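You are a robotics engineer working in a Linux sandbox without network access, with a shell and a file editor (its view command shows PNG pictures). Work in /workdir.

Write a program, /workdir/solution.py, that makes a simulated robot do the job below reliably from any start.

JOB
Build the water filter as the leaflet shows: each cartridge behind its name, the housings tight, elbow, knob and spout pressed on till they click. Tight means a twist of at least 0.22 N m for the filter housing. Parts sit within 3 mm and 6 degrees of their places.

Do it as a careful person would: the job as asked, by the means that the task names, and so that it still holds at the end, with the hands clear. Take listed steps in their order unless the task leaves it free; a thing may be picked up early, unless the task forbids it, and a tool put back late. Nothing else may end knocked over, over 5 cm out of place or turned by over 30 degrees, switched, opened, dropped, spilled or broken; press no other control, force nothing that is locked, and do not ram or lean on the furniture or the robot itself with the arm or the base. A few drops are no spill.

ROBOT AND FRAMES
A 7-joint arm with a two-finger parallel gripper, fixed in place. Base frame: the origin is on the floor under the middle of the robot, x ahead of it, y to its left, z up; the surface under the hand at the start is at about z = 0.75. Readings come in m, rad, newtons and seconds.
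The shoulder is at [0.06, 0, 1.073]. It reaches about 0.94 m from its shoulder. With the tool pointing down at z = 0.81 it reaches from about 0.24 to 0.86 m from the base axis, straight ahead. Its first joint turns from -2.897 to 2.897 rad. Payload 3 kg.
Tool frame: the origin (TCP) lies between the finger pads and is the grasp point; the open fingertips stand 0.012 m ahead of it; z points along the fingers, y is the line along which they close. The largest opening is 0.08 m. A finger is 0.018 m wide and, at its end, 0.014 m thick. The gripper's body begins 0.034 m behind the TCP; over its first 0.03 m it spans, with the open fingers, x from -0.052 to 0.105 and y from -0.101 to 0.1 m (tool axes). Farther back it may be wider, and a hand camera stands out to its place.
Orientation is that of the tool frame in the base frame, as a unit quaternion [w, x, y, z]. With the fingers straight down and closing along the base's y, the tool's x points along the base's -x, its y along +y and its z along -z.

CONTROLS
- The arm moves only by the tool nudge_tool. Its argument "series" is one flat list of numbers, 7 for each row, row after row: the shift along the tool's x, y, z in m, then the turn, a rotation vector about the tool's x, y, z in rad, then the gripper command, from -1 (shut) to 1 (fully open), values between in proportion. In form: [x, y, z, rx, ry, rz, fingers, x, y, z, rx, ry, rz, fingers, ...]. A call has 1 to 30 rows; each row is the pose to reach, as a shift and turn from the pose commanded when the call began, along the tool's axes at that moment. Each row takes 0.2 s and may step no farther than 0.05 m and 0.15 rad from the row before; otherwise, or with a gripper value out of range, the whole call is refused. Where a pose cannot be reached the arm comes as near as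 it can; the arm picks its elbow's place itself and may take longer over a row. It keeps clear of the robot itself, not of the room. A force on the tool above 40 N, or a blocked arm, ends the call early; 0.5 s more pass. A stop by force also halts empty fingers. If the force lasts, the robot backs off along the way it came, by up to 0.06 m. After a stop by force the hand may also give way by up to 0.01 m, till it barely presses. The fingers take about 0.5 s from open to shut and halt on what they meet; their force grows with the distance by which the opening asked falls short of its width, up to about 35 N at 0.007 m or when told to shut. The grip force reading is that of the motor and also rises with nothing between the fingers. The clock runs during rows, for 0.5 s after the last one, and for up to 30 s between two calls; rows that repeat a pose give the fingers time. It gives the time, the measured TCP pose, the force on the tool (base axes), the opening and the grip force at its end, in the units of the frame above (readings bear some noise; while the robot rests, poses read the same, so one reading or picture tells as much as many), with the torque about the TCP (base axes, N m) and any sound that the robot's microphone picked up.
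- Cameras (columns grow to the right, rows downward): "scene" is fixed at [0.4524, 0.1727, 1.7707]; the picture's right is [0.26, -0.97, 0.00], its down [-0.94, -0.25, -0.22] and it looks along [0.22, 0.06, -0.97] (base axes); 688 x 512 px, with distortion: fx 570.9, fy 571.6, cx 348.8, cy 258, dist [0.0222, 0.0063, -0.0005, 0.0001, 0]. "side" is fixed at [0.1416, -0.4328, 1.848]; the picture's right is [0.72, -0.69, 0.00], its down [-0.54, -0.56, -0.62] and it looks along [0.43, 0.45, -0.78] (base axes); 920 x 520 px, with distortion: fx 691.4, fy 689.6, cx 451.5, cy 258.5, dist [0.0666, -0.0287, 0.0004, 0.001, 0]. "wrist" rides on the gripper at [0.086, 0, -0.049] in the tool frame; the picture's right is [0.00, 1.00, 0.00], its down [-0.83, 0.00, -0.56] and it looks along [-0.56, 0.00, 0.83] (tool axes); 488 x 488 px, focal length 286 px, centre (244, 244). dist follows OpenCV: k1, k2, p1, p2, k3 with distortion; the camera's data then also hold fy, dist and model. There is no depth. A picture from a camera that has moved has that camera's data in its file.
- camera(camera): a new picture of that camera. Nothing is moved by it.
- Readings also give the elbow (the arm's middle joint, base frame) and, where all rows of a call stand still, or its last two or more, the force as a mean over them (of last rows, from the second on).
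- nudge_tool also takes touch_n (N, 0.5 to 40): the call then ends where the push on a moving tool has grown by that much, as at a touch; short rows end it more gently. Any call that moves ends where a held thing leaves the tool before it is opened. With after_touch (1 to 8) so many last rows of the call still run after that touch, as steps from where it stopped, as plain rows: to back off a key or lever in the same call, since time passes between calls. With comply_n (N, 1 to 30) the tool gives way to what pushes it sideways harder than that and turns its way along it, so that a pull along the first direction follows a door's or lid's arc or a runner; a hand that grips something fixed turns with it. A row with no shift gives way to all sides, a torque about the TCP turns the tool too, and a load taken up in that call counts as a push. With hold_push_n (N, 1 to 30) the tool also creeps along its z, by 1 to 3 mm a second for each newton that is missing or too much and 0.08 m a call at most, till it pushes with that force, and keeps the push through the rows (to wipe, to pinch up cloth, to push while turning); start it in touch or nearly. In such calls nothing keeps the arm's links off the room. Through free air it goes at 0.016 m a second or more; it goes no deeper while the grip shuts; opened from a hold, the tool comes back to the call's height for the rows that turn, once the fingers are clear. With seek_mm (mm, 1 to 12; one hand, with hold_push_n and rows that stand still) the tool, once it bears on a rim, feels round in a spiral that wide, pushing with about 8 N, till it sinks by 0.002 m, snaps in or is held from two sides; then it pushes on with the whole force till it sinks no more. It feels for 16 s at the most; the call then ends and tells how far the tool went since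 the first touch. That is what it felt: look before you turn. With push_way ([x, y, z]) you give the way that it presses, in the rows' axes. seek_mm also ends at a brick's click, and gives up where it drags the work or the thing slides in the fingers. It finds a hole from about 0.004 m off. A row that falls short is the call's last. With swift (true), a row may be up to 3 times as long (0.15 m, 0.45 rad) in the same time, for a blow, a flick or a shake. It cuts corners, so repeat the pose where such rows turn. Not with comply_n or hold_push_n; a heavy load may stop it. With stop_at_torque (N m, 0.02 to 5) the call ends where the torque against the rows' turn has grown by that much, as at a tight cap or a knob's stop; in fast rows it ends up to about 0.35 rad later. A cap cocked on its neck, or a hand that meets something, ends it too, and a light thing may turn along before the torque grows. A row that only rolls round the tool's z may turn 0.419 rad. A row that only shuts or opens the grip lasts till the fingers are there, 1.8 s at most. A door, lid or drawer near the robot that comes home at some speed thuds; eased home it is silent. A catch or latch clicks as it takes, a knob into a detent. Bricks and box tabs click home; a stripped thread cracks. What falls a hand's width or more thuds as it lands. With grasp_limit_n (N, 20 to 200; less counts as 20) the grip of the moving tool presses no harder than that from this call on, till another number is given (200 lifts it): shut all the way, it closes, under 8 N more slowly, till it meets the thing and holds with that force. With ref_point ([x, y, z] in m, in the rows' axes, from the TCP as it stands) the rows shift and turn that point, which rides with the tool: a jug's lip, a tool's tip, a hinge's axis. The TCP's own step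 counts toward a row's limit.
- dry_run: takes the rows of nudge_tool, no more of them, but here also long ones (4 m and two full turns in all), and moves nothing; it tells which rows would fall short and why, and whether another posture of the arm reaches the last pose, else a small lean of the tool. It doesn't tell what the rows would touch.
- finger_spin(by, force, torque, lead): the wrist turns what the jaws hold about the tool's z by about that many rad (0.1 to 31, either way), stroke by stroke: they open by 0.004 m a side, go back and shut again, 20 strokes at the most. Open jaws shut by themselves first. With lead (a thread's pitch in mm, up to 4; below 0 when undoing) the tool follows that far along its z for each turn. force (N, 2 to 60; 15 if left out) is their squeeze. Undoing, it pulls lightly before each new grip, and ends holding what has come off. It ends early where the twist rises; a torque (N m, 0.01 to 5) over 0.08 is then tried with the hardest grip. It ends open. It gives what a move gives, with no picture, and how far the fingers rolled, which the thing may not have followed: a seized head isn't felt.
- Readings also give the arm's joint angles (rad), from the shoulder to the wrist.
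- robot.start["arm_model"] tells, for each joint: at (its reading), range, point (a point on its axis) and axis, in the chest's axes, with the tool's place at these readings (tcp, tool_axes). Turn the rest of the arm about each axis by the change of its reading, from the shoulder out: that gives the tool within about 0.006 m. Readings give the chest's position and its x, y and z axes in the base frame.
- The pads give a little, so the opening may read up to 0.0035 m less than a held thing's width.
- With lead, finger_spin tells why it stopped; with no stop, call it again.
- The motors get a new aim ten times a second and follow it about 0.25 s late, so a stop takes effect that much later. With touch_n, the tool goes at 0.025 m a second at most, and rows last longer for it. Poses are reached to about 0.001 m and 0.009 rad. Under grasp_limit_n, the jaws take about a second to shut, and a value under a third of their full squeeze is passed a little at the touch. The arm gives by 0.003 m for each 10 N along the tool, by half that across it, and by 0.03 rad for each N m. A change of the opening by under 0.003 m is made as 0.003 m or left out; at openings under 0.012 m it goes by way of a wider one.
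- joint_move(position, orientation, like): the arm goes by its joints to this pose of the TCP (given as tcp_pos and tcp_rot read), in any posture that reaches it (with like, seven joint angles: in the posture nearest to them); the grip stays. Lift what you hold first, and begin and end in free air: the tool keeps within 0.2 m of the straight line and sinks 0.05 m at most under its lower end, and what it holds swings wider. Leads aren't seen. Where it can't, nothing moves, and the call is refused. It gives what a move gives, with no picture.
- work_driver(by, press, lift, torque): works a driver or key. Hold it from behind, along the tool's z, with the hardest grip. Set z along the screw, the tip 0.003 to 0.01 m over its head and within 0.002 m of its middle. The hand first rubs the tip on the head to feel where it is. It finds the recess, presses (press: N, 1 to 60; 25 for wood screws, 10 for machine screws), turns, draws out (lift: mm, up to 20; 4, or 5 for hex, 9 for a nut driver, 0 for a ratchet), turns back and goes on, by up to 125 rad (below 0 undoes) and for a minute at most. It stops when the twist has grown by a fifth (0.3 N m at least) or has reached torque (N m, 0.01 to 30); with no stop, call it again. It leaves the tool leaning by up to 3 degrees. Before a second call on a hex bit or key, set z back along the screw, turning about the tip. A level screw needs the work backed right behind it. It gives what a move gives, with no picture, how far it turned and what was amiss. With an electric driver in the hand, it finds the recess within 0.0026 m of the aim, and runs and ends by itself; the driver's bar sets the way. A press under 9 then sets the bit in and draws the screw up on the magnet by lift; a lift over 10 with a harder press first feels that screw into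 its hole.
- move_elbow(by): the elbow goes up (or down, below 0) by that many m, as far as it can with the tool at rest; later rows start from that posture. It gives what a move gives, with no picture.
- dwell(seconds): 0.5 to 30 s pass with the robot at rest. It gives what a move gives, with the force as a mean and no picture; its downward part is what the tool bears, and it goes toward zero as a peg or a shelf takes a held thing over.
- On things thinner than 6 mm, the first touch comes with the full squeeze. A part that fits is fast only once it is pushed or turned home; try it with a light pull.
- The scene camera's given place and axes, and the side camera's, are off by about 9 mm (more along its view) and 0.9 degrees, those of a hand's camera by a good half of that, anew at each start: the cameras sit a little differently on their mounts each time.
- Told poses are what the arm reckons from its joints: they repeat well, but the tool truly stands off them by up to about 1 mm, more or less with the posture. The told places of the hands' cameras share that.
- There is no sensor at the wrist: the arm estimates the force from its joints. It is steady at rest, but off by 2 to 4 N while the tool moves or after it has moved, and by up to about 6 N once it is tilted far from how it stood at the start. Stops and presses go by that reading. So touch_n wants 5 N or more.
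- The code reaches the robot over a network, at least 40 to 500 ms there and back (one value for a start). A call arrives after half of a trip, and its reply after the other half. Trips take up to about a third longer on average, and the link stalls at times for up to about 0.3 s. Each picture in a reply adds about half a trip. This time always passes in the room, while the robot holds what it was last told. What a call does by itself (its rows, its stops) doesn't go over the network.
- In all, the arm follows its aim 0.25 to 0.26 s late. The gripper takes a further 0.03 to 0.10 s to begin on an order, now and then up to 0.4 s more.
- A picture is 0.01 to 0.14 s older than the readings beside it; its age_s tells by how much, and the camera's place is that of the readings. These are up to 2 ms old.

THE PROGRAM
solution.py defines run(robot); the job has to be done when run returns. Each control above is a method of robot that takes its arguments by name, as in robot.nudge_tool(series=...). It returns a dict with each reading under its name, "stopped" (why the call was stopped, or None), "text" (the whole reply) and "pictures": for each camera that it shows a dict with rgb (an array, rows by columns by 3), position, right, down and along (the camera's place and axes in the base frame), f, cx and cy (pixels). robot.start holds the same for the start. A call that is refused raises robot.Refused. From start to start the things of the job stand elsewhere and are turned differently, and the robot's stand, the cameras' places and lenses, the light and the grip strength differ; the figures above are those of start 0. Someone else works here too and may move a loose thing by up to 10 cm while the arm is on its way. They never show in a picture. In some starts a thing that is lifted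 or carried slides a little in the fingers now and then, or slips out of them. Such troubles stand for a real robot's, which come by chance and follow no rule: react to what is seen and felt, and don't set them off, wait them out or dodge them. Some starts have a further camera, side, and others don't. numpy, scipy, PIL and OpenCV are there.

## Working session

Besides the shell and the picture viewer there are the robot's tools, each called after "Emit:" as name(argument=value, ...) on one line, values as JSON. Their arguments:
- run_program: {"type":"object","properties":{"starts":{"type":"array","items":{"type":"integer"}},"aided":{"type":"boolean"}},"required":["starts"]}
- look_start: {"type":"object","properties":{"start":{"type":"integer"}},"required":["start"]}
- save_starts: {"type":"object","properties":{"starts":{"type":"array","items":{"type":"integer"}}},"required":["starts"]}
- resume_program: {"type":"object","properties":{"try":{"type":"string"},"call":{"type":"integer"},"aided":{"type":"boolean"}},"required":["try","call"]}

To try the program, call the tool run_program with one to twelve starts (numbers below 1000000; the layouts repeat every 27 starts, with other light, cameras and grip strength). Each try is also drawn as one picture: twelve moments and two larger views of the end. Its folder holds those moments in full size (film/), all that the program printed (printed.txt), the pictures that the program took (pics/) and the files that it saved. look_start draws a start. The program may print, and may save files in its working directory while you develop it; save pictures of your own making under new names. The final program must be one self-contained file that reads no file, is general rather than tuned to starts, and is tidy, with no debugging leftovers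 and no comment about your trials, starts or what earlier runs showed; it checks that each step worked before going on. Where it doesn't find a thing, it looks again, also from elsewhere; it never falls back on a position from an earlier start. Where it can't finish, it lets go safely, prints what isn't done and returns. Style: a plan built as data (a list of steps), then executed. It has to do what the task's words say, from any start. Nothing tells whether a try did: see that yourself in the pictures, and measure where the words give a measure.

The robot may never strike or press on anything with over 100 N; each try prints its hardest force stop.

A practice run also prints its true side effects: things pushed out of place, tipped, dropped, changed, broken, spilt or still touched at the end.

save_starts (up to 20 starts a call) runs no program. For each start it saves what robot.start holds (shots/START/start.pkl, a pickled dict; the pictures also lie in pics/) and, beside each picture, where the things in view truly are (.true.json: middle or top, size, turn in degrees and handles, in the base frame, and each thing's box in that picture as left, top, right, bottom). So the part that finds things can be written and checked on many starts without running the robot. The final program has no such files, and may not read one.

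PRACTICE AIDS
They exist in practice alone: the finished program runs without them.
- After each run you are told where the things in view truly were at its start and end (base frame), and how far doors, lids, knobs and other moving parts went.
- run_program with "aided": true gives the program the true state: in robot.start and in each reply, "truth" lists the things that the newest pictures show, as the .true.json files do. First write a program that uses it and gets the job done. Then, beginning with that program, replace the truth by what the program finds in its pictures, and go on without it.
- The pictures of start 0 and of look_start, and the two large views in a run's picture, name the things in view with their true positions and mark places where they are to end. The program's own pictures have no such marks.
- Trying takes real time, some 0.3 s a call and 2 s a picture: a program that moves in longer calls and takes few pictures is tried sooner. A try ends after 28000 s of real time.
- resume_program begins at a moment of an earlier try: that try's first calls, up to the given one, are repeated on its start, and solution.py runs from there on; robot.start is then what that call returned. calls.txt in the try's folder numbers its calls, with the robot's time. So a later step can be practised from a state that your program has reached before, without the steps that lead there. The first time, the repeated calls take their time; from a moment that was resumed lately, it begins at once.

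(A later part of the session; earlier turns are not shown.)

```bash
cd /workdir; cat src/i_plan.py; cat dev.py; cat mk.sh tv.sh; cat dv.py ob.py t19.py
```

```text
# ---------------------------------------------------------------------------------------------
# The plan and its execution
# ---------------------------------------------------------------------------------------------

ATTEMPTS = 12


class Step(NamedTuple):
    """A part and its seat on the base (mm).

    It is let go `release` above the seat, after going `depth` into or over what takes it.
    `fasten` takes it there from just above; `secure` follows once it stands by itself.
    """
    name: str
    kind: Kind
    at: tuple
    height: float
    depth: float
    fasten: Callable
    release: float = 0.0
    secure: Callable = None

    @property
    def seat(self):
        return pose_of(np.r_[self.at, self.height] * MM)

    def goal(self, base):
        return Place(base, shifted(self.seat, self.release * MM * Z), self.depth * MM)

    def misfit(self, base, thing):
        """How far a part is aside of the seat and above it, and by what angle it is turned."""
        offset = between(base.pose @ self.seat, thing.pose)
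        angle = np.arccos(min(offset[2, 2], 1)) if self.kind.round else length(turn_of(offset))
        return length(offset[:2, 3]), offset[2, 3], angle

    def is_engaged(self, base, thing):
        aside, above, angle = self.misfit(base, thing)
        return thing.found and aside < 3 * MM and above < 10 * MM and angle < 4.5 * DEG

    def is_home(self, base, thing):
        aside, above, angle = self.misfit(base, thing)
        return aside < 2.5 * MM and above < 2.2 * MM and angle < 4.5 * DEG


class Builder:
    """Carries out the steps of a plan, and checks each of them."""

    def __init__(self, robot, plan):
        self.robot, self.to_do = robot, list(plan)
        self.bench = Bench(robot, [Thing(step.name, step.kind) for step in plan])
        self.hand, self.arm = Hand(self.bench), self.bench.arm
        self.approved_site, self.tries_with_grip = np.zeros(3), 0

    def attempt(self, name, stage):
        """Repeats a stage until it tells of success."""
        troubled = False
        for _ in range(ATTEMPTS):
            try:
                if troubled:
                    self.hand.recover()
                troubled = False
                if stage():
                    return True
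            except (Mishap, self.robot.Refused) as trouble:
                print(f"{name}: {trouble}")
                troubled = True
        return False

    def strain(self, shift):
        """The cost of the most awkward step that is left, with the base shifted."""
        trial, worst = copy.copy(self.bench), 0.0
        trial.base = replace(trial.base, pose=shifted(trial.base.pose, shift))
        for step in self.to_do:
            part = Thing(step.name, replace(step.kind, grips=[CAP_GRIP]) if step.secure else step.kind)
            part.found, trial.loose = True, [part]
            worst = max(worst, Route(trial, part, step.goal(trial.base)).direct.min())
            trial.join_to_base(part, step.seat)
        return min(worst, DEAD_END_COST)

    def better_site(self):
        """The shift of the base toward the robot that is needed to reach all its seats, if any."""
        bench, base = self.bench, self.bench.base
        best, least = None, self.strain(np.zeros(3)) - 2.5
        relief, homeward = bench.relief(base), self.arm.linkage.azimuth(base.middle) + np.pi
        for distance in (0.04, 0.08, 0.12, 0.16):
            for shift in (distance * heading(homeward + veer) for veer in (0, -0.3, 0.3, -0.7, 0.7)):
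                swept = base.outline + np.linspace(shift / 4, shift, 4)[:, None]
                if least > 3 + 15 * distance and relief.is_bare(swept) and bench.indoors(swept, 0.01).all():
                    cost = self.strain(shift) + 15 * distance
                    if cost < least:
                        best, least = shift, cost
        return best

    def base_is_handy(self):
        """Tells whether the base stands well; if not, it is slid nearer."""
        bench, base = self.bench, self.bench.base
        bench.find_missing()
        if length(base.pose[:3, 3] - self.approved_site) > 0.015:
            shift = self.better_site()
            if shift is not None:
                self.hand.slide(base, shift, bench.locate(base))
                bench.locate(base)
                return False
            self.approved_site = base.pose[:3, 3].copy()
        return True

    def take(self, step, thing):
        bench = self.bench
        views = bench.locate(thing)
        self.hand.grasp(thing, Route(bench, thing, step.goal(bench.base)).first_grip(), views)
        self.tries_with_grip, self.arm.clicked = 0, False

    def deliver(self, step, give_up=False):
        """Takes the held part to its place and tells so, or else to a stop on the way."""
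        bench, hand, thing = self.bench, self.hand, self.bench.held
        self.tries_with_grip += 1
        hand.check_hold(bench.snap())
        bench.find_missing()
        route = Route(bench, thing, step.goal(bench.base))
        place = route.destination(give_up or self.tries_with_grip % 4 == 0)
        hand.bring(place)
        if place.carrier is not bench.base:
            hand.stand(place)
            return False
        step.fasten(hand, place)
        thing.pose = route.goal.pose
        return True

    def inspect(self, thing):
        """Looks at a part on the base from two sides, and fits both."""
        bench, base = self.bench, self.bench.base
        views = [bench.look_at_thing(thing)]
        views.append(bench.look_at_thing(thing, views))
        doubt, fits = np.r_[np.array([2, 2, 3]) * MM, np.array([1.5, 1.5, 4]) * DEG], []
        for yaw in (0,) if thing.kind.round else (0, -10 * DEG, 10 * DEG):
            pose = thing.pose @ turned(Z, yaw)
            fits.append([base.guess(), Guess(Body(thing.kind.shape, pose), pose, doubt)])
            fit(views, fits[-1], bench.bodies(base, thing))
        guesses = max(fits, key=lambda guesses: guesses[1].support)
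        for each, guess in zip((base, thing), guesses):
            each.pose, each.found = guess.pose, guess.support > 0.3
        if not (base.found and thing.found):
            raise Mishap("it is not to be seen in its place")

    def advance(self, step, thing):
        """Takes a part one stage on. Tells whether it is now home."""
        bench, base, pressed = self.bench, self.bench.base, step.fasten is Hand.press
        if not bench.held and not self.base_is_handy():
            return False
        if not bench.held and not step.is_engaged(base, thing):
            self.take(step, thing)
            self.arm.expect_free(self.hand.rise(0.025))
        if bench.held:
            if not self.deliver(step):
                return False
        elif pressed and not self.arm.clicked:
            self.take(step, thing)
            self.hand.press(step.goal(base))
        if step.secure:
            step.secure(self.hand, thing)
        thing.pose = base.pose @ step.seat
        self.inspect(thing)
        return step.is_home(base, thing) and (self.arm.clicked or not pressed)

    def do(self, step):
        bench = self.bench
        thing = next(thing for thing in bench.loose if thing.kind is step.kind)
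        if not self.attempt(step.name, lambda: self.advance(step, thing)):
            return False
        bench.join_to_base(thing, step.seat)
        return True

    def build(self):
        if self.attempt("looking round", self.bench.survey):
            while self.to_do and self.do(self.to_do[0]):
                self.to_do.pop(0)

    def withdraw(self):
        """Puts down what the hand still holds, and takes the hand clear."""
        bench, arm = self.bench, self.arm

        def put_aside():
            if bench.held:
                self.deliver(self.to_do[0], give_up=True)
            return True

        def leave():
            if bench.held:
                arm.feel(shifted(arm.pose, (TABLE - arm.pose[2, 3]) * Z))
                self.hand.let_go()
            return not self.hand.rise(max(TABLE + 0.28 - arm.pose[2, 3], 0.01))

        self.attempt("putting down", put_aside)
        self.attempt("withdrawing", leave)


PLAN = [
    *(Step("seal ring", RING, boss, PLATE_TOP, 0, Hand.drop, release=17) for boss in BOSSES),
    Step("sediment cartridge", SEDIMENT, BOSSES[0], BOSS_TOP, 16, Hand.stand),
    Step("carbon cartridge", CARBON, BOSSES[1], BOSS_TOP, 16, Hand.stand),
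    Step("mineral cartridge", MINERAL, BOSSES[2], BOSS_TOP, 16, Hand.stand),
    *(Step("housing", HOUSING, boss, 32, 94, Hand.stand, release=6, secure=Hand.tighten)
      for boss in BOSSES),
    Step("elbow", ELBOW, INLET, 30, 14, Hand.press),
    Step("knob", KNOB, VALVE, 33.3, 12, Hand.press),
    Step("spout", SPOUT, OUTLET, 30, 14, Hand.press),
]


def run(robot):
    builder = Builder(robot, PLAN)
    builder.build()
    builder.withdraw()
    if builder.to_do:
        print("Not done:", ", ".join(step.name for step in builder.to_do))
    else:
        print("The water filter is built.")


# ---- development only ----
import pickle, time, traceback, sys, resource
def usage(): return 'cpu %.0f rss %.0f' % (time.process_time(), resource.getrusage(0).ru_maxrss / 1000)

KNOWN = ('time', 'tcp_pos', 'tcp_rot', 'wrist_force', 'torque', 'gripper_width', 'finger_force', 'joint angles', 'elbow', 'joints allow', 'chest', 'mean force', 'stops so far', 'mean torque')


class Proxy:
    """Records everything for offline study."""
    def __init__(self, robot):
        self._r, self.log, self.Refused = robot, [], robot.Refused
        self.start = robot.start
        self.truth = []
        self._keep('start', {}, robot.start)

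    def _keep(self, name, kw, r):
        r = dict(r)
        r['pictures'] = {c: dict(p, rgb=cv2.imencode('.jpg', np.asarray(p['rgb']), [cv2.IMWRITE_JPEG_QUALITY, 97, cv2.IMWRITE_JPEG_SAMPLING_FACTOR, cv2.IMWRITE_JPEG_SAMPLING_FACTOR_444])[1]) for c, p in (r.get('pictures') or {}).items() if name == 'camera' or c == 'scene'}
        if r.get('truth'): self.truth = r['truth']
        self.log.append((name, kw, r))
        if name not in ('camera', 'start'):
            extra = [l for l in r['text'].split('\n') if l and not l.startswith(KNOWN)]
            if extra: say('   ', name, {k: v for k, v in kw.items() if k != 'series'}, 'z=%.4f' % r['tcp_pos'][2], 'F', r['wrist_force'], 'w', r['gripper_width'], ' | '.join(extra).replace('the force on the tool changed by as much as was asked', 'TOUCH').replace("; the commanded pose now lies on the row's line, as far along as the tool got", ''))

    def __getattr__(self, name):
        def call(**kw):
            r = getattr(self._r, name)(**kw)
            self._keep(name, kw, r)
            return r
        return call


DEV = dict(lines=[], states=[])
def say(*a):
    with open('trace.txt', 'a') as f:
        f.write(f"[{len(DEV['robot'].log) - 1 if 'robot' in DEV else 0}] " + ' '.join(map(str, a)) + '\n')
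def mm(v): return np.round(np.asarray(v) * 1000, 1).tolist()
def dg(v): return np.round(np.degrees(v), 1).tolist()
def terr(thing):
    T = [t for t in DEV['robot'].truth if thing.name.split()[0] in t['name'] and 'centre' in t]
    if not T or thing.pose is None: return ''
    m = thing.middle if thing.name != 'base' else thing.pose[:3, 3] + 0.029 * Z
    t = min(T, key=lambda t: length(m - t['centre']))
    return f"err{mm(m - t['centre'])}" + ('' if thing.name == 'base' else f" z{t['foot_top_z'][0]} t{t.get('tilt')}" + ('' if thing.kind.round else f" y{t['yaw']}"))
def wrap(cls, name, after=None, before=None):
    f = getattr(cls, name)
    def g(self, *a, **k):
        pre = before(self, *a, **k) if before else None
        r = f(self, *a, **k)
        if after: after(self, r, pre, *a, **k)
        return r
    setattr(cls, name, g)
_fit = fit
def fit(views, guesses, *a, **k):
    _fit(views, guesses, *a, **k); DEV['g'] = guesses
def state(b):
    DEV['states'].append(dict(call=len(DEV['robot'].log) - 1, off=b.mount.offset, cast=b.mount.cast, things=[(t.name, t.pose, t.found) for t in (b.base, *b.boards, *b.loose)], held=b.held and b.held.name, grip=b.grip and tuple(b.grip), holders=b.holders, tray=b.tray and b.boards.index(b.tray), fence=b.fence))
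wrap(Bench, 'snap', lambda s, r, p: state(s))
wrap(Bench, 'support', lambda s, r, p, t, v: say('  support', t.name, '%.2f' % r, terr(t)))
wrap(Bench, 'spot', lambda s, r, p, t, v, near=None: DEV.get('surveyed') and say('  spot', t.name, r, len(v), terr(t)) or (not r and say('  MISSED', t.name)))
wrap(Bench, 'find', None, lambda s, t: say('  FIND', t.name))
wrap(Bench, 'has_stayed', lambda s, r, p, t, v: say('  stayed', t.name, r, '%.2f' % s.likeness(t, v), terr(t)))
wrap(Bench, 'survey', lambda s, r, p: (DEV.update(surveyed=1), say('survey t=%.0f' % s.arm.reading['time'], mm(s.mount.offset[:3, 3]), dg(turn_of(s.mount.offset)))))
wrap(Hand, 'grasp', lambda s, r, p, t, g, v: say('  grasped w=%.1f' % (s.arm.width * 1000), 'bias', mm(s.hold.bias[:3, 3]), dg(turn_of(s.hold.bias)), '%.2f' % s.hold.clarity), lambda s, t, g, v: say('  grasp', t.name, 'w%.0f' % (g.width * 1000), 'lean', dg(length(lean_and_spin(t.pose @ g.tool)[0]))))
def _held(s, r, p, v):
    b = s.bench; d = b.in_hand @ np.linalg.inv(p); b.bodies()
    say('  hold', *((mm(d[:3, 3]), dg(turn_of(d))) if r > 1e-6 else ()), 'sup %.2f' % DEV['g'][0].support, terr(b.held))
wrap(Hand, 'check_hold', _held, lambda s, v: s.bench.in_hand)
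wrap(Hand, 'bring', None, lambda s, p: say('  bring to', p.carrier.name if p.carrier else 'table', 'lean', dg(length(lean_and_spin(s.over(p, 0))[0]))))
wrap(Builder, 'inspect', lambda s, r, p, t: say('  inspect', t.name, mm(s.to_do[0].misfit(s.bench.base, t)[:2]), dg(s.to_do[0].misfit(s.bench.base, t)[2]), 'sup', [round(g.support, 2) for g in DEV['g']], terr(t)))
wrap(Builder, 'do', None, lambda s, st: say('STEP', st.name, 't=%.0f' % s.bench.arm.reading['time'], usage()))
wrap(Arm, 'feel', lambda s, r, p, *a, **k: r > 0.0015 and say('  feel left %.1f' % (r * 1000)))
_print = print
def print(*a):
    say('!!', *a); DEV['n'] = DEV.get('n', 0) + 1
    if DEV['n'] < 6 or 'built' in a[0] or 'Not done' in a[0]: _print(*[str(x)[:300] for x in a])
_run = run
def run(robot):
    DEV['robot'] = robot = Proxy(robot)
    try:
        _run(robot)
    except Exception:
        print(traceback.format_exc())
    say('END', usage())
    pickle.dump(robot.log, open('log.pkl', 'wb'))
    pickle.dump(DEV['states'], open('states.pkl', 'wb'))
wrap(Builder, 'strain', lambda s, r, p, sh: say('  strain', mm(sh), '%.1f' % r))
wrap(Arm, 'push_down', lambda s, r, p, *a: say('  pushed', a, mm((s.pose - p)[:3, 3]), 'F', s.force, 't=%.0f' % s.reading['time']), lambda s, *a: s.pose)
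cd /workdir; cat src/*.py dev.py > solution.py && python -c "import solution"
# tv.sh RUN from-pattern nlines
grep -v "support base\|support board\|nudge_tool {'touch\|strain" runs/$1/trace.txt | sed -e "s/, 'push_way': \[[^]]*\]//; s/the tool went since the first touch/went/; s/; the commanded pose.*//" | cut -c1-${W:-140} | awk -v p="$2" '$0~p{f=1} f' | head -$3
import pickle,glob,time,sys,os
exec(''.join(open(f'/workdir/src/{f}').read() for f in sorted(os.listdir('/workdir/src')) if f.endswith('.py')))
from montage import mont,save
from cam import bright
np.set_printoptions(precision=3,suppress=True,linewidth=170)
def surveys(): return {int(f.split('start')[1].split('/')[0]):f for f in sorted(glob.glob('/workdir/runs/01[01]*/survey.pkl'))}
def load_survey(i):
    d=pickle.load(open(surveys()[i],'rb')); mount=Mount(); views=[]; T={}
    for l in d['log']:
        p=l['pic']; p['rgb']=cv2.imdecode(p['rgb'],1)
        for t in l['truth'] or []: T[t['name'],tuple(np.round(t['centre'],2))]=t
        if l['cam']=='wrist':
            F=finger_points(l['tool'][None],l['width'])[0]; views.append(View(p,mount,np.split(F,2)))
    d['start']['pictures']['scene']['rgb']=cv2.imdecode(d['start']['pictures']['scene']['rgb'],1)
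    return d,mount,views,list(T.values())
def draw(view,bodies,others=(),sc=1,crop=False,g=0.7):
    P=[contour(b,view.eye)[0] for b in bodies]
    im=bright(view.rgb,g); lo=np.zeros(2,int)
    if P:
        P=np.vstack(P); P=P[view.shows(P)&~hidden(P,view.eye,[*bodies,*others])]; uv=view.project(P)
    else: uv=np.zeros((0,2))
    if crop and len(uv):
        lo=np.maximum(uv.min(0)-14,0).astype(int); hi=np.minimum(uv.max(0)+14,488).astype(int); sc=crop/(hi-lo).max(); im=im[lo[1]:hi[1],lo[0]:hi[0]]
    im=cv2.resize(im,None,fx=sc,fy=sc,interpolation=cv2.INTER_CUBIC)
    for u in (uv-lo+0.5)*sc-0.5: cv2.circle(im,(int(u[0]*8),int(u[1]*8)),7,(255,255,0),-1,cv2.LINE_AA,3)
    return im
def tpose(t,z=None): return pose_of((*t['centre'][:2],t['foot_top_z'][0] if z is None else z),t['yaw']*DEG*Z)
def load_log(pat):
    log=pickle.load(open(sorted(glob.glob(f'/workdir/runs/{pat}/log.pkl'))[-1],'rb'))
    for n,k,r in log:
        for p in r['pictures'].values(): p['rgb']=cv2.imdecode(p['rgb'],1)
    return log
def log_views(log,mount):
    """views with tool, width, truth, call number"""
    out=[]
    for c,(n,k,r) in enumerate(log):
        if 'tcp_pos' in r: tool=pose_of(r['tcp_pos'],Rotation.from_quat(np.roll(r['tcp_rot'],-1)).as_rotvec()); w=r['gripper_width']
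        if n=='camera' and 'wrist' in r['pictures']:
            v=View(r['pictures']['wrist'],mount,np.split(finger_points(tool[None],w)[0],2)); v.tool,v.width,v.truth,v.call=tool,w,r.get('truth'),c; out.append(v)
    return out
def all_truth(views):
    T={}
    for v in views:
        for t in v.truth or []: T[t['name'],tuple(np.round(t['centre'],2))]=t
    return list(T.values())
def sheet(views,cols=4,sc=.75,bodies=None):
    ims=[]
    for v in views:
        im=np.ascontiguousarray(np.uint8(draw(v,bodies or [],sc=sc,g=.8))); cv2.putText(im,str(v.call),(4,18),0,.6,(255,255,0),2); ims.append(im)
    save('m',mont(ims,cols))
KINDS={'seal ring':RING,'sediment cartridge':SEDIMENT,'carbon cartridge':CARBON,'mineral cartridge':MINERAL,'housing':HOUSING,'elbow':ELBOW,'knob':KNOB,'spout':SPOUT,'base':BASE,'board':BOARD}
def load_run(pat,calls=None):
    """views by call number, each with .state"""
    d=sorted(glob.glob(f'/workdir/runs/{pat}'))[-1]
    log=pickle.load(open(d+'/log.pkl','rb')); S={s['call']:s for s in pickle.load(open(d+'/states.pkl','rb'))}; out={}
    for c,(n,k,r) in enumerate(log):
        if 'tcp_pos' in r: tool=pose_of(r['tcp_pos'],Rotation.from_quat(np.roll(r['tcp_rot'],-1)).as_rotvec()); w=r['gripper_width']
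        if c in S and (calls is None or (calls(S[c]) if callable(calls) else c in calls)):
            m=Mount(); m.offset,m.cast=S[c]['off'],S[c]['cast']; p=dict(r['pictures']['wrist']); p['rgb']=cv2.imdecode(p['rgb'],1)
            v=View(p,m,np.split(finger_points(tool[None],w)[0],2)); v.tool,v.width,v.truth,v.call,v.state=tool,w,r.get('truth'),c,S[c]
            v.things=[Thing(n,KINDS[n],p,f) for n,p,f in S[c]['things']]
            v.held=S[c]['held'] and Thing(S[c]['held'],KINDS[S[c]['held']],tool@np.linalg.inv(S[c]['grip'][0]),True)
            out[c]=v
    return out
def label(im,t):
    im=np.ascontiguousarray(np.uint8(im)); cv2.putText(im,str(t),(4,18),0,.6,(255,255,0),2); return im
# offline bench from a run: bench_at(pat, call) -> bench, views by call
from dv import *
def rundir(pat): return sorted(glob.glob(f'/workdir/runs/{pat}'))[-1]
def survey_end(pat):
    for l in open(rundir(pat)+'/trace.txt'):
        if '] survey t=' in l: return int(l[1:l.index(']')])
def bench_at(pat,call=None,table=True):
    d=rundir(pat); log=pickle.load(open(d+'/log.pkl','rb')); S=pickle.load(open(d+'/states.pkl','rb')); end=survey_end(pat)
    first=min((s for s in S if s['call']>end),key=lambda s:s['call'])
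    class R: start=log[0][2]
    R.start['pictures']['scene']['rgb']=cv2.imdecode(R.start['pictures']['scene']['rgb'],1)
    V=load_run(pat,lambda s:s['call']<=end); views=list(V.values())
    b=Bench(R,[Thing(n,KINDS[n]) for n,p,f in first['things'][3:]])
    for v in views: v.mount=b.mount
    def put(s):
        b.mount.offset,b.mount.cast=s['off'],s['cast']
        for t,(n,p,f) in zip((b.base,*b.boards),s['things']): t.pose,t.found=p,f
        b.loose=[Thing(n,KINDS[n],p,f) for n,p,f in s['things'][3:]]
    put(first); b.note_holders()
    if table: b.map_table(views)
    if call is not None: put(max((s for s in S if s['call']<=call),key=lambda s:s['call']))
    return b,views
def truth_of(views,name):
    return [t for v in views for t in v.truth or [] if name in t['name']]
from ob import *
def desc(tool): 
    l,s=lean_and_spin(tool); return f'l{np.degrees(length(l)):.0f}'
def assembled(b,upto=9):
    for step in PLAN[:upto]:
        b.join_to_base(next(t for t in b.loose if t.kind is step.kind),step.seat)
def walk(b,th,step):
    txt=''; ok=False; keep=th.pose
    try:
        for leg in range(6):
            b.held=None; r=Route(b,th,step.goal(b.base)); txt+=f' <{r.direct.min():.0f}>' if not leg else ''; g=r.first_grip(); tool=th.pose@g.tool; c=r.room.costs(tool[None],np.array([g.opening]))[0]
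            b.held,b.grip=th,g; b.arm.pose=tool; r=Route(b,th,step.goal(b.base)); d=r.destination()
            txt+=f' [w{g.width*1000:.0f} {desc(tool)} {c:.0f}->{desc(d.pose@g.tool)} '+('goal %.0f]'%r.direct[0] if d.carrier is b.base else 'holder]' if d.carrier else 'table]')
            if d.carrier is b.base: ok=True; break
            th.pose=next(rs for p,rs in r.stops() if any(np.allclose(p.local@s,d.local) for s in (SPINS if th.kind.round else SPINS[:1])))
    except Mishap as e:
        c=r.room.rate(th.kind,[th.pose])[0][0]
        txt+=f' FAIL {e} grips here {np.isfinite(c).sum()} min {c.min():.0f} detour {r.detour[0].min():.0f}'
    b.held=None; th.pose=keep
    return ok,txt
if __name__=='__main__':
  for a in sys.argv[1:]:
    pat,call=a.split(':'); b,V=bench_at(pat,int(call)); assembled(b); print(pat,'heaps',len(b.heaps),'clear',len(b.clear))
    for step in PLAN[9:]:
        th=next((t for t in b.loose if t.kind is step.kind),None)
        if th is None: b.base.kind=replace(b.base.kind,shape=b.base.kind.shape.joined(step.kind.shape,step.seat)); continue
        t0=time.time(); print('  ',th.name,'r %.2f'%b.arm.linkage.radius(th.middle),walk(b,th,step)[1],'%.0fs'%(time.time()-t0)); b.join_to_base(th,step.seat)
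```

```bash
cd /workdir; ls runs | tail -14; sh tv.sh 017_start30 STEP 60; echo ------; sh tv.sh 017_start31 STEP 70; cat sh.py lg.py sub.py
```

```text
016_start7
016_start8
017_start23
017_start27
017_start29
017_start30
017_start31
017_start32
017_start34
017_start36
017_start37
017_start40
017_start41
017_start47
[52] STEP seal ring t=152 cpu 88 rss 422
[58]   stayed base True 0.78 err[0.0, -0.6, 0.3]
[58]   grasp base w48 lean 0.1
[66]   grasped w=47.4 bias [0.3, -0.3, 0.0] [-0.4, -0.2, 0.1] 0.66
[74]   stayed base True 0.76 err[-0.2, 0.1, 0.2]
[76]   stayed seal ring True 0.82 err[-0.5, 0.4, -0.8] z0.766 t0
[76]   grasp seal ring w4 lean 2.0
[80]   support seal ring 0.72 err[-0.4, 0.3, 0.5] z0.766 t0
[85]   grasped w=5.0 bias [1.0, -0.8, -0.3] [-1.5, 3.6, -1.2] 0.73
[87]   hold sup 0.62 err[1.3, 0.1, -0.4] z0.79 t4
[87]   bring to base lean 0.0
[90]   hold [-0.0, 0.1, 0.4] [0.1, 0.4, 1.5] sup 0.36 err[0.3, -0.9, -0.5] z0.813 t4
[93]   hold [-0.0, -0.5, -0.6] [0.0, 0.2, 0.4] sup 0.33 err[0.7, -1.9, -0.3] z0.799 t3
[101]   inspect seal ring [0.7, 2.3] 2.2 sup [0.73, 0.73] err[0.1, -0.8, -4.8] z0.774 t15
[106]   inspect seal ring [0.8, 2.6] 2.6 sup [0.69, 0.74] err[-0.4, -0.8, -3.7] z0.774 t15
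[112]   inspect seal ring [0.9, 2.7] 2.7 sup [0.69, 0.72] err[-0.3, -0.7, -3.9] z0.774 t15
[116]   inspect seal ring [0.8, 2.7] 2.6 sup [0.7, 0.75] err[-0.3, -0.8, -3.5] z0.774 t15
[122]   inspect seal ring [4.4, 0.9] 1.2 sup [0.69, 0.53] err[3.4, -4.6, -5.3] z0.774 t15
[124]   stayed seal ring True 0.79 err[-0.1, -1.1, -1.1] z0.774 t15
[124] !! seal ring: no grip leads to its place
[127]   stayed seal ring True 0.80 err[-0.7, -0.8, -3.3] z0.774 t15
[127] !! seal ring: no grip leads to its place
[130]   stayed seal ring True 0.80 err[-0.2, -0.8, -3.7] z0.774 t15
[130] !! seal ring: no grip leads to its place
[134]   stayed seal ring True 0.80 err[-0.5, -0.7, -3.9] z0.774 t15
[134] !! seal ring: no grip leads to its place
[138]   stayed seal ring True 0.80 err[-0.8, -0.9, -4.0] z0.774 t15
[138] !! seal ring: no grip leads to its place
[141]   stayed seal ring True 0.80 err[-0.4, -0.7, -3.5] z0.774 t15
[141] !! seal ring: no grip leads to its place
[142] !! Not done: seal ring, seal ring, seal ring, sediment cartridge, carbon cartridge, mineral cartridge, housing, housing, housing, elbo
[142] END cpu 136 rss 422
------
[51] STEP seal ring t=206 cpu 93 rss 428
[54]   stayed seal ring True 0.81 err[-0.4, -0.7, -1.1] z0.766 t0
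[54]   grasp seal ring w4 lean 0.9
[57]   support seal ring 0.68 err[-0.8, -0.9, 1.2] z0.766 t0
[62]   grasped w=4.9 bias [0.2, -2.1, 0.9] [-1.1, -0.2, -1.4] 0.40
[64]   hold sup 0.37 err[1.2, -0.6, -1.6] z0.79 t6
[64]   bring to base lean 0.2
[67]   hold [0.0, 0.6, 1.0] [3.1, -0.9, 1.5] sup 0.40 err[0.6, 0.5, 0.1] z0.811 t4
[69]   hold sup 0.38 err[-0.8, 0.2, 2.0] z0.795 t4
[79]   inspect seal ring [0.8, -0.4] 1.4 sup [0.77, 0.85] err[-1.5, -0.7, -0.6] z0.778 t0
[79] STEP seal ring t=275 cpu 100 rss 428
[82]   stayed seal ring True 0.79 err[-1.4, -1.2, -1.8] z0.766 t0
[82]   grasp seal ring w4 lean 3.0
[86]   support seal ring 0.70 err[-0.6, -1.5, 1.0] z0.766 t0
[91]   grasped w=4.9 bias [1.2, -2.4, 1.3] [-2.8, -3.2, -1.4] 0.45
[93]   hold sup 0.38 err[0.6, 0.2, 0.2] z0.789 t6
[93]   bring to base lean 0.4
[95]   hold sup 0.38 err[0.3, -1.1, 1.2] z0.81 t4
[97]   hold sup 0.36 err[0.8, -1.7, 0.7] z0.796 t4
[108]   inspect seal ring [0.1, 2.0] 0.4 sup [0.72, 0.74] err[-0.8, -1.8, -5.4] z0.778 t14
[108] STEP seal ring t=332 cpu 103 rss 428
[111]   stayed seal ring True 0.81 err[-0.9, -1.3, 0.1] z0.766 t0
[111]   grasp seal ring w4 lean 3.0
[114]   support seal ring 0.65 err[-0.8, -1.1, 0.9] z0.766 t0
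[118]   grasped w=4.9 bias [-0.3, -0.0, -0.1] [2.0, 1.9, -0.3] 0.39
[120]   hold sup 0.35 err[1.2, -0.8, -3.5] z0.791 t7
[120]   bring to base lean 3.8
[123]   hold sup 0.28 err[1.0, 0.5, -4.1] z0.814 t7
[126]   hold sup 0.29 err[0.2, 0.0, -4.3] z0.799 t6
[137]   inspect seal ring [0.5, -0.1] 1.5 sup [0.71, 0.68] err[-1.3, -1.0, -7.3] z0.775 t14
[137] STEP sediment cartridge t=390 cpu 106 rss 428
[140]   stayed sediment cartridge True 0.67 err[-1.4, -3.1, 0.6] z0.758 t0
[140]   grasp sediment cartridge w40 lean 30.0
[145]   support sediment cartridge 0.76 err[-1.3, -0.3, -1.3] z0.758 t0
[150]   grasped w=40.7 bias [-1.2, -0.7, -1.3] [-0.0, 0.6, 0.0] 0.52
[152]   hold sup 0.54 err[-1.3, -1.3, -1.9] z0.783 t1
[152]   bring to base lean 29.7
[153]     nudge_tool {} z=0.8881 F [0.1, 4.2, -3.3] w 0.0 stopped in row 24: the held thing left the tool
[153] !! sediment cartridge: the part slipped from the fingers
[155]   FIND sediment cartridge
[160]   spot sediment cartridge True 2 err[-0.8, -1.0, -0.3] z0.748 t90
[163]   stayed sediment cartridge True 0.55 err[-0.9, 0.1, 0.6] z0.748 t90
[163] !! sediment cartridge: no grip leads to its place
[167]   stayed sediment cartridge True 0.57 err[-1.1, 0.0, 0.8] z0.748 t90
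[167] !! sediment cartridge: no grip leads to its place
[171]   stayed sediment cartridge True 0.58 err[-1.3, -0.2, 0.9] z0.748 t90
[171] !! sediment cartridge: no grip leads to its place
[175]   stayed sediment cartridge True 0.56 err[-1.1, -0.4, 0.8] z0.748 t90
[175] !! sediment cartridge: no grip leads to its place
[179]   stayed sediment cartridge True 0.59 err[-1.3, 0.2, 1.3] z0.748 t90
[179] !! sediment cartridge: no grip leads to its place
[183]   stayed sediment cartridge True 0.56 err[-1.3, 0.0, 1.3] z0.748 t90
[183] !! sediment cartridge: no grip leads to its place
[187]   stayed sediment cartridge True 0.58 err[-1.3, 0.0, 1.6] z0.748 t90
[187] !! sediment cartridge: no grip leads to its place
[190]   stayed sediment cartridge True 0.58 err[-1.5, 0.5, 1.6] z0.748 t90
[190] !! sediment cartridge: no grip leads to its place
[193]   stayed sediment cartridge True 0.56 err[-1.4, 0.6, 1.8] z0.748 t90
[193] !! sediment cartridge: no grip leads to its place
[197]   stayed sediment cartridge True 0.56 err[-1.3, -0.0, 1.5] z0.748 t90
[197] !! sediment cartridge: no grip leads to its place
[201]   stayed sediment cartridge True 0.56 err[-1.2, 0.5, 1.6] z0.748 t90
[201] !! sediment cartridge: no grip leads to its place
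[202] !! Not done: sediment cartridge, carbon cartridge, mineral cartridge, housing, housing, housing, elbow, knob, spout
[202] END cpu 129 rss 428
# usage: sh.py RUN scale cols calls...
from dv import *
V=load_run(sys.argv[1],[int(c) for c in sys.argv[4:]]); ims=[]
for c,v in V.items():
    B=[t.body for t in v.things if t.found and t.name!='board' and not (v.held and t.name==v.held.name and length(t.middle-v.held.middle)<.2 and t.pose[2,3]>.76 and t is min([u for u in v.things if u.name==t.name and u.found],key=lambda u:length(u.middle-v.held.middle)))]+([v.held.body] if v.held else [])
    ims.append(label(draw(v,[] if os.environ.get('RAW') else B,sc=float(sys.argv[2])),c))
save('m',mont(ims,int(sys.argv[3])))
# usage: lg.py RUN first last [name]
from dv import *
log=pickle.load(open(sorted(glob.glob(f'/workdir/runs/{sys.argv[1]}'))[-1]+'/log.pkl','rb')); nm=sys.argv[4] if len(sys.argv)>4 else None
for c in range(int(sys.argv[2]),int(sys.argv[3])+1):
    n,k,r=log[c]; T=[t for t in r.get('truth') or [] if nm and any(x in t['name'] for x in nm.split(','))]
    tt=' '.join(f"{t['centre']} t{t.get('tilt')} y{t['yaw']}" for t in T)
    if 'tcp_pos' in r:
        tool=pose_of(r['tcp_pos'],Rotation.from_quat(np.roll(r['tcp_rot'],-1)).as_rotvec())
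        print(c,n[:5],'t%.0f'%r['time'],r['tcp_pos'],'z',tool[:3,2].round(3),'F',r['wrist_force'],'T',r['torque'],'w',r['gripper_width'],r.get('heard',''),(r['stopped'] or '')[:20])
    else: print(c,n,tt)
def sub(path, *pairs):
    path='/workdir/src/'+path if '/' not in path else path
    s=open(path).read()
    for a,b in pairs:
        assert s.count(a)==1, (path,a,s.count(a))
        s=s.replace(a,b)
    open(path,'w').write(s)
def cut(path, first, last, new):
    path='/workdir/src/'+path if '/' not in path else path
    s=open(path).read(); a=s.index(first); b=s.index(last,a) if last else len(s)
    open(path,'w').write(s[:a]+new+s[b:])
```

```bash
cd /workdir; export OMP_NUM_THREADS=1; python lg.py 017_start30 86 101 ring; python lg.py 017_start31 93 108 ring;  RAW=1 python sh.py 017_start30 1 3 90 93 99 101 104 106
```

```text
86 nudge t274 [0.7489, 0.3107, 0.8034] z [-0.002 -0.003 -1.   ] F [0.2, 0.4, -0.5] T [0.18, -0.04, -0.13] w 0.0047  
87 camera [0.577, 0.324, 0.768] t0 y90.0 [0.675, 0.324, 0.768] t0 y90.0 [0.771, 0.324, 0.794] t4 y92.0
88 nudge t280 [0.6372, 0.0365, 0.8274] z [-0.002 -0.001 -1.   ] F [0.2, 0.4, 1.1] T [0.19, 0.03, 0.17] w 0.0047  
89 nudge t282 [0.6373, 0.0364, 0.8266] z [-0.002 -0.001 -1.   ] F [-1.1, -0.1, 1.6] T [0.2, -0.18, 0.09] w 0.0047  
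90 camera [0.577, 0.324, 0.768] t0 y90.0 [0.675, 0.324, 0.768] t0 y90.0 [0.652, 0.015, 0.817] t4 y8.0
91 nudge t284 [0.6367, 0.0378, 0.8116] z [-0.001  0.004 -1.   ] F [-0.2, -0.6, 1.4] T [0.0, 0.08, 0.0] w 0.0047  
92 nudge t285 [0.6366, 0.0363, 0.8122] z [ 0.009  0.01  -1.   ] F [0.1, 0.2, -1.1] T [0.06, -0.01, 0.19] w 0.0047  
93 camera [0.577, 0.324, 0.768] t0 y90.0 [0.675, 0.324, 0.768] t0 y90.0 [0.652, 0.016, 0.803] t3 y9.0
94 nudge t286 [0.6369, 0.0372, 0.8109] z [ 0.009  0.01  -1.   ] F [0.5, -1.3, 0.1] T [0.31, 0.09, 0.08] w 0.0047  
95 nudge t288 [0.6357, 0.0363, 0.8068] z [ 0.002  0.013 -1.   ] F [-0.1, -0.2, -0.1] T [0.11, -0.06, 0.28] w 0.0047  
96 nudge t290 [0.6355, 0.0364, 0.8067] z [ 0.002  0.011 -1.   ] F [-0.2, -0.2, -0.1] T [0.11, -0.06, 0.27] w 0.0096  
97 nudge t292 [0.6357, 0.0365, 0.8471] z [ 0.002  0.013 -1.   ] F [0.3, 0.6, -1.7] T [-0.03, 0.05, -0.05] w 0.0096  
98 nudge t297 [0.684, 0.0692, 0.9636] z [-0.179 -0.318 -0.931] F [0.2, -1.3, -0.4] T [0.36, -0.09, 0.06] w 0.0096  
99 camera [0.577, 0.324, 0.768] t0 y90.0 [0.675, 0.324, 0.768] t0 y90.0 [0.652, 0.016, 0.787] t15 y11.0
100 nudge t303 [0.6023, 0.0147, 0.967] z [ 0.221  0.006 -0.975] F [0.6, -0.3, 0.1] T [0.2, 0.25, -0.06] w 0.0096  
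101 camera [0.577, 0.324, 0.768] t0 y90.0 [0.675, 0.324, 0.768] t0 y90.0 [0.652, 0.016, 0.787] t15 y11.0
93 camera [0.573, 0.222, 0.78] t0 y-171.0 [0.665, 0.373, 0.794] t6 y91.0 [0.764, 0.376, 0.768] t0 y91.0
94 nudge t308 [0.6082, 0.1656, 0.826] z [-0.005 -0.006 -1.   ] F [0.0, 2.7, -1.6] T [-0.39, 0.03, 0.15] w 0.0049  
95 camera [0.573, 0.222, 0.78] t0 y-171.0 [0.634, 0.16, 0.815] t4 y47.0 [0.764, 0.376, 0.768] t0 y91.0
96 nudge t310 [0.6087, 0.166, 0.8115] z [-0.005 -0.006 -1.   ] F [-0.3, 1.5, -0.8] T [-0.25, -0.19, 0.11] w 0.0049  
97 camera [0.573, 0.222, 0.78] t0 y-171.0 [0.634, 0.161, 0.801] t4 y47.0 [0.764, 0.376, 0.768] t0 y91.0
98 nudge t312 [0.6078, 0.1672, 0.8108] z [-0.005 -0.006 -1.   ] F [-0.2, 0.4, -0.7] T [-0.2, -0.2, 0.11] w 0.0049  
99 nudge t314 [0.6094, 0.1663, 0.8111] z [-0.005 -0.006 -1.   ] F [0.2, -1.2, -1.3] T [-0.01, -0.08, 0.14] w 0.0049  
100 nudge t315 [0.6087, 0.167, 0.8067] z [-0.005 -0.006 -1.   ] F [1.9, -0.2, 1.0] T [0.0, 0.05, 0.13] w 0.0049  
101 nudge t317 [0.6087, 0.1669, 0.8066] z [-0.005 -0.006 -1.   ] F [1.8, -0.4, 1.0] T [0.01, 0.04, 0.08] w 0.0099  
102 nudge t319 [0.6087, 0.1664, 0.8468] z [-0.002 -0.007 -1.   ] F [1.4, -0.6, -1.8] T [-0.08, 0.0, 0.01] w 0.0099  
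103 nudge t324 [0.6349, 0.2206, 0.9635] z [-0.    -0.356 -0.934] F [-3.8, -1.9, -1.5] T [-0.09, -0.59, 0.2] w 0.0099  
104 nudge t325 [0.6347, 0.2229, 0.9627] z [-0.    -0.356 -0.934] F [-2.4, -1.6, -1.2] T [-0.12, -0.34, 0.05] w 0.0099  
105 camera [0.573, 0.222, 0.78] t0 y-171.0 [0.635, 0.161, 0.787] t14 y47.0 [0.764, 0.376, 0.768] t0 y91.0
106 nudge t331 [0.5884, 0.1328, 0.9663] z [ 0.221  0.1   -0.97 ] F [-0.3, 1.2, -1.0] T [-0.01, -0.09, 0.05] w 0.0099  
107 nudge t332 [0.5884, 0.1328, 0.9663] z [ 0.221  0.1   -0.97 ] F [-0.3, 1.3, -1.2] T [0.0, -0.09, 0.04] w 0.0099  
108 camera [0.573, 0.222, 0.78] t0 y-171.0 [0.635, 0.161, 0.787] t14 y47.0 [0.764, 0.376, 0.768] t0 y91.0
```

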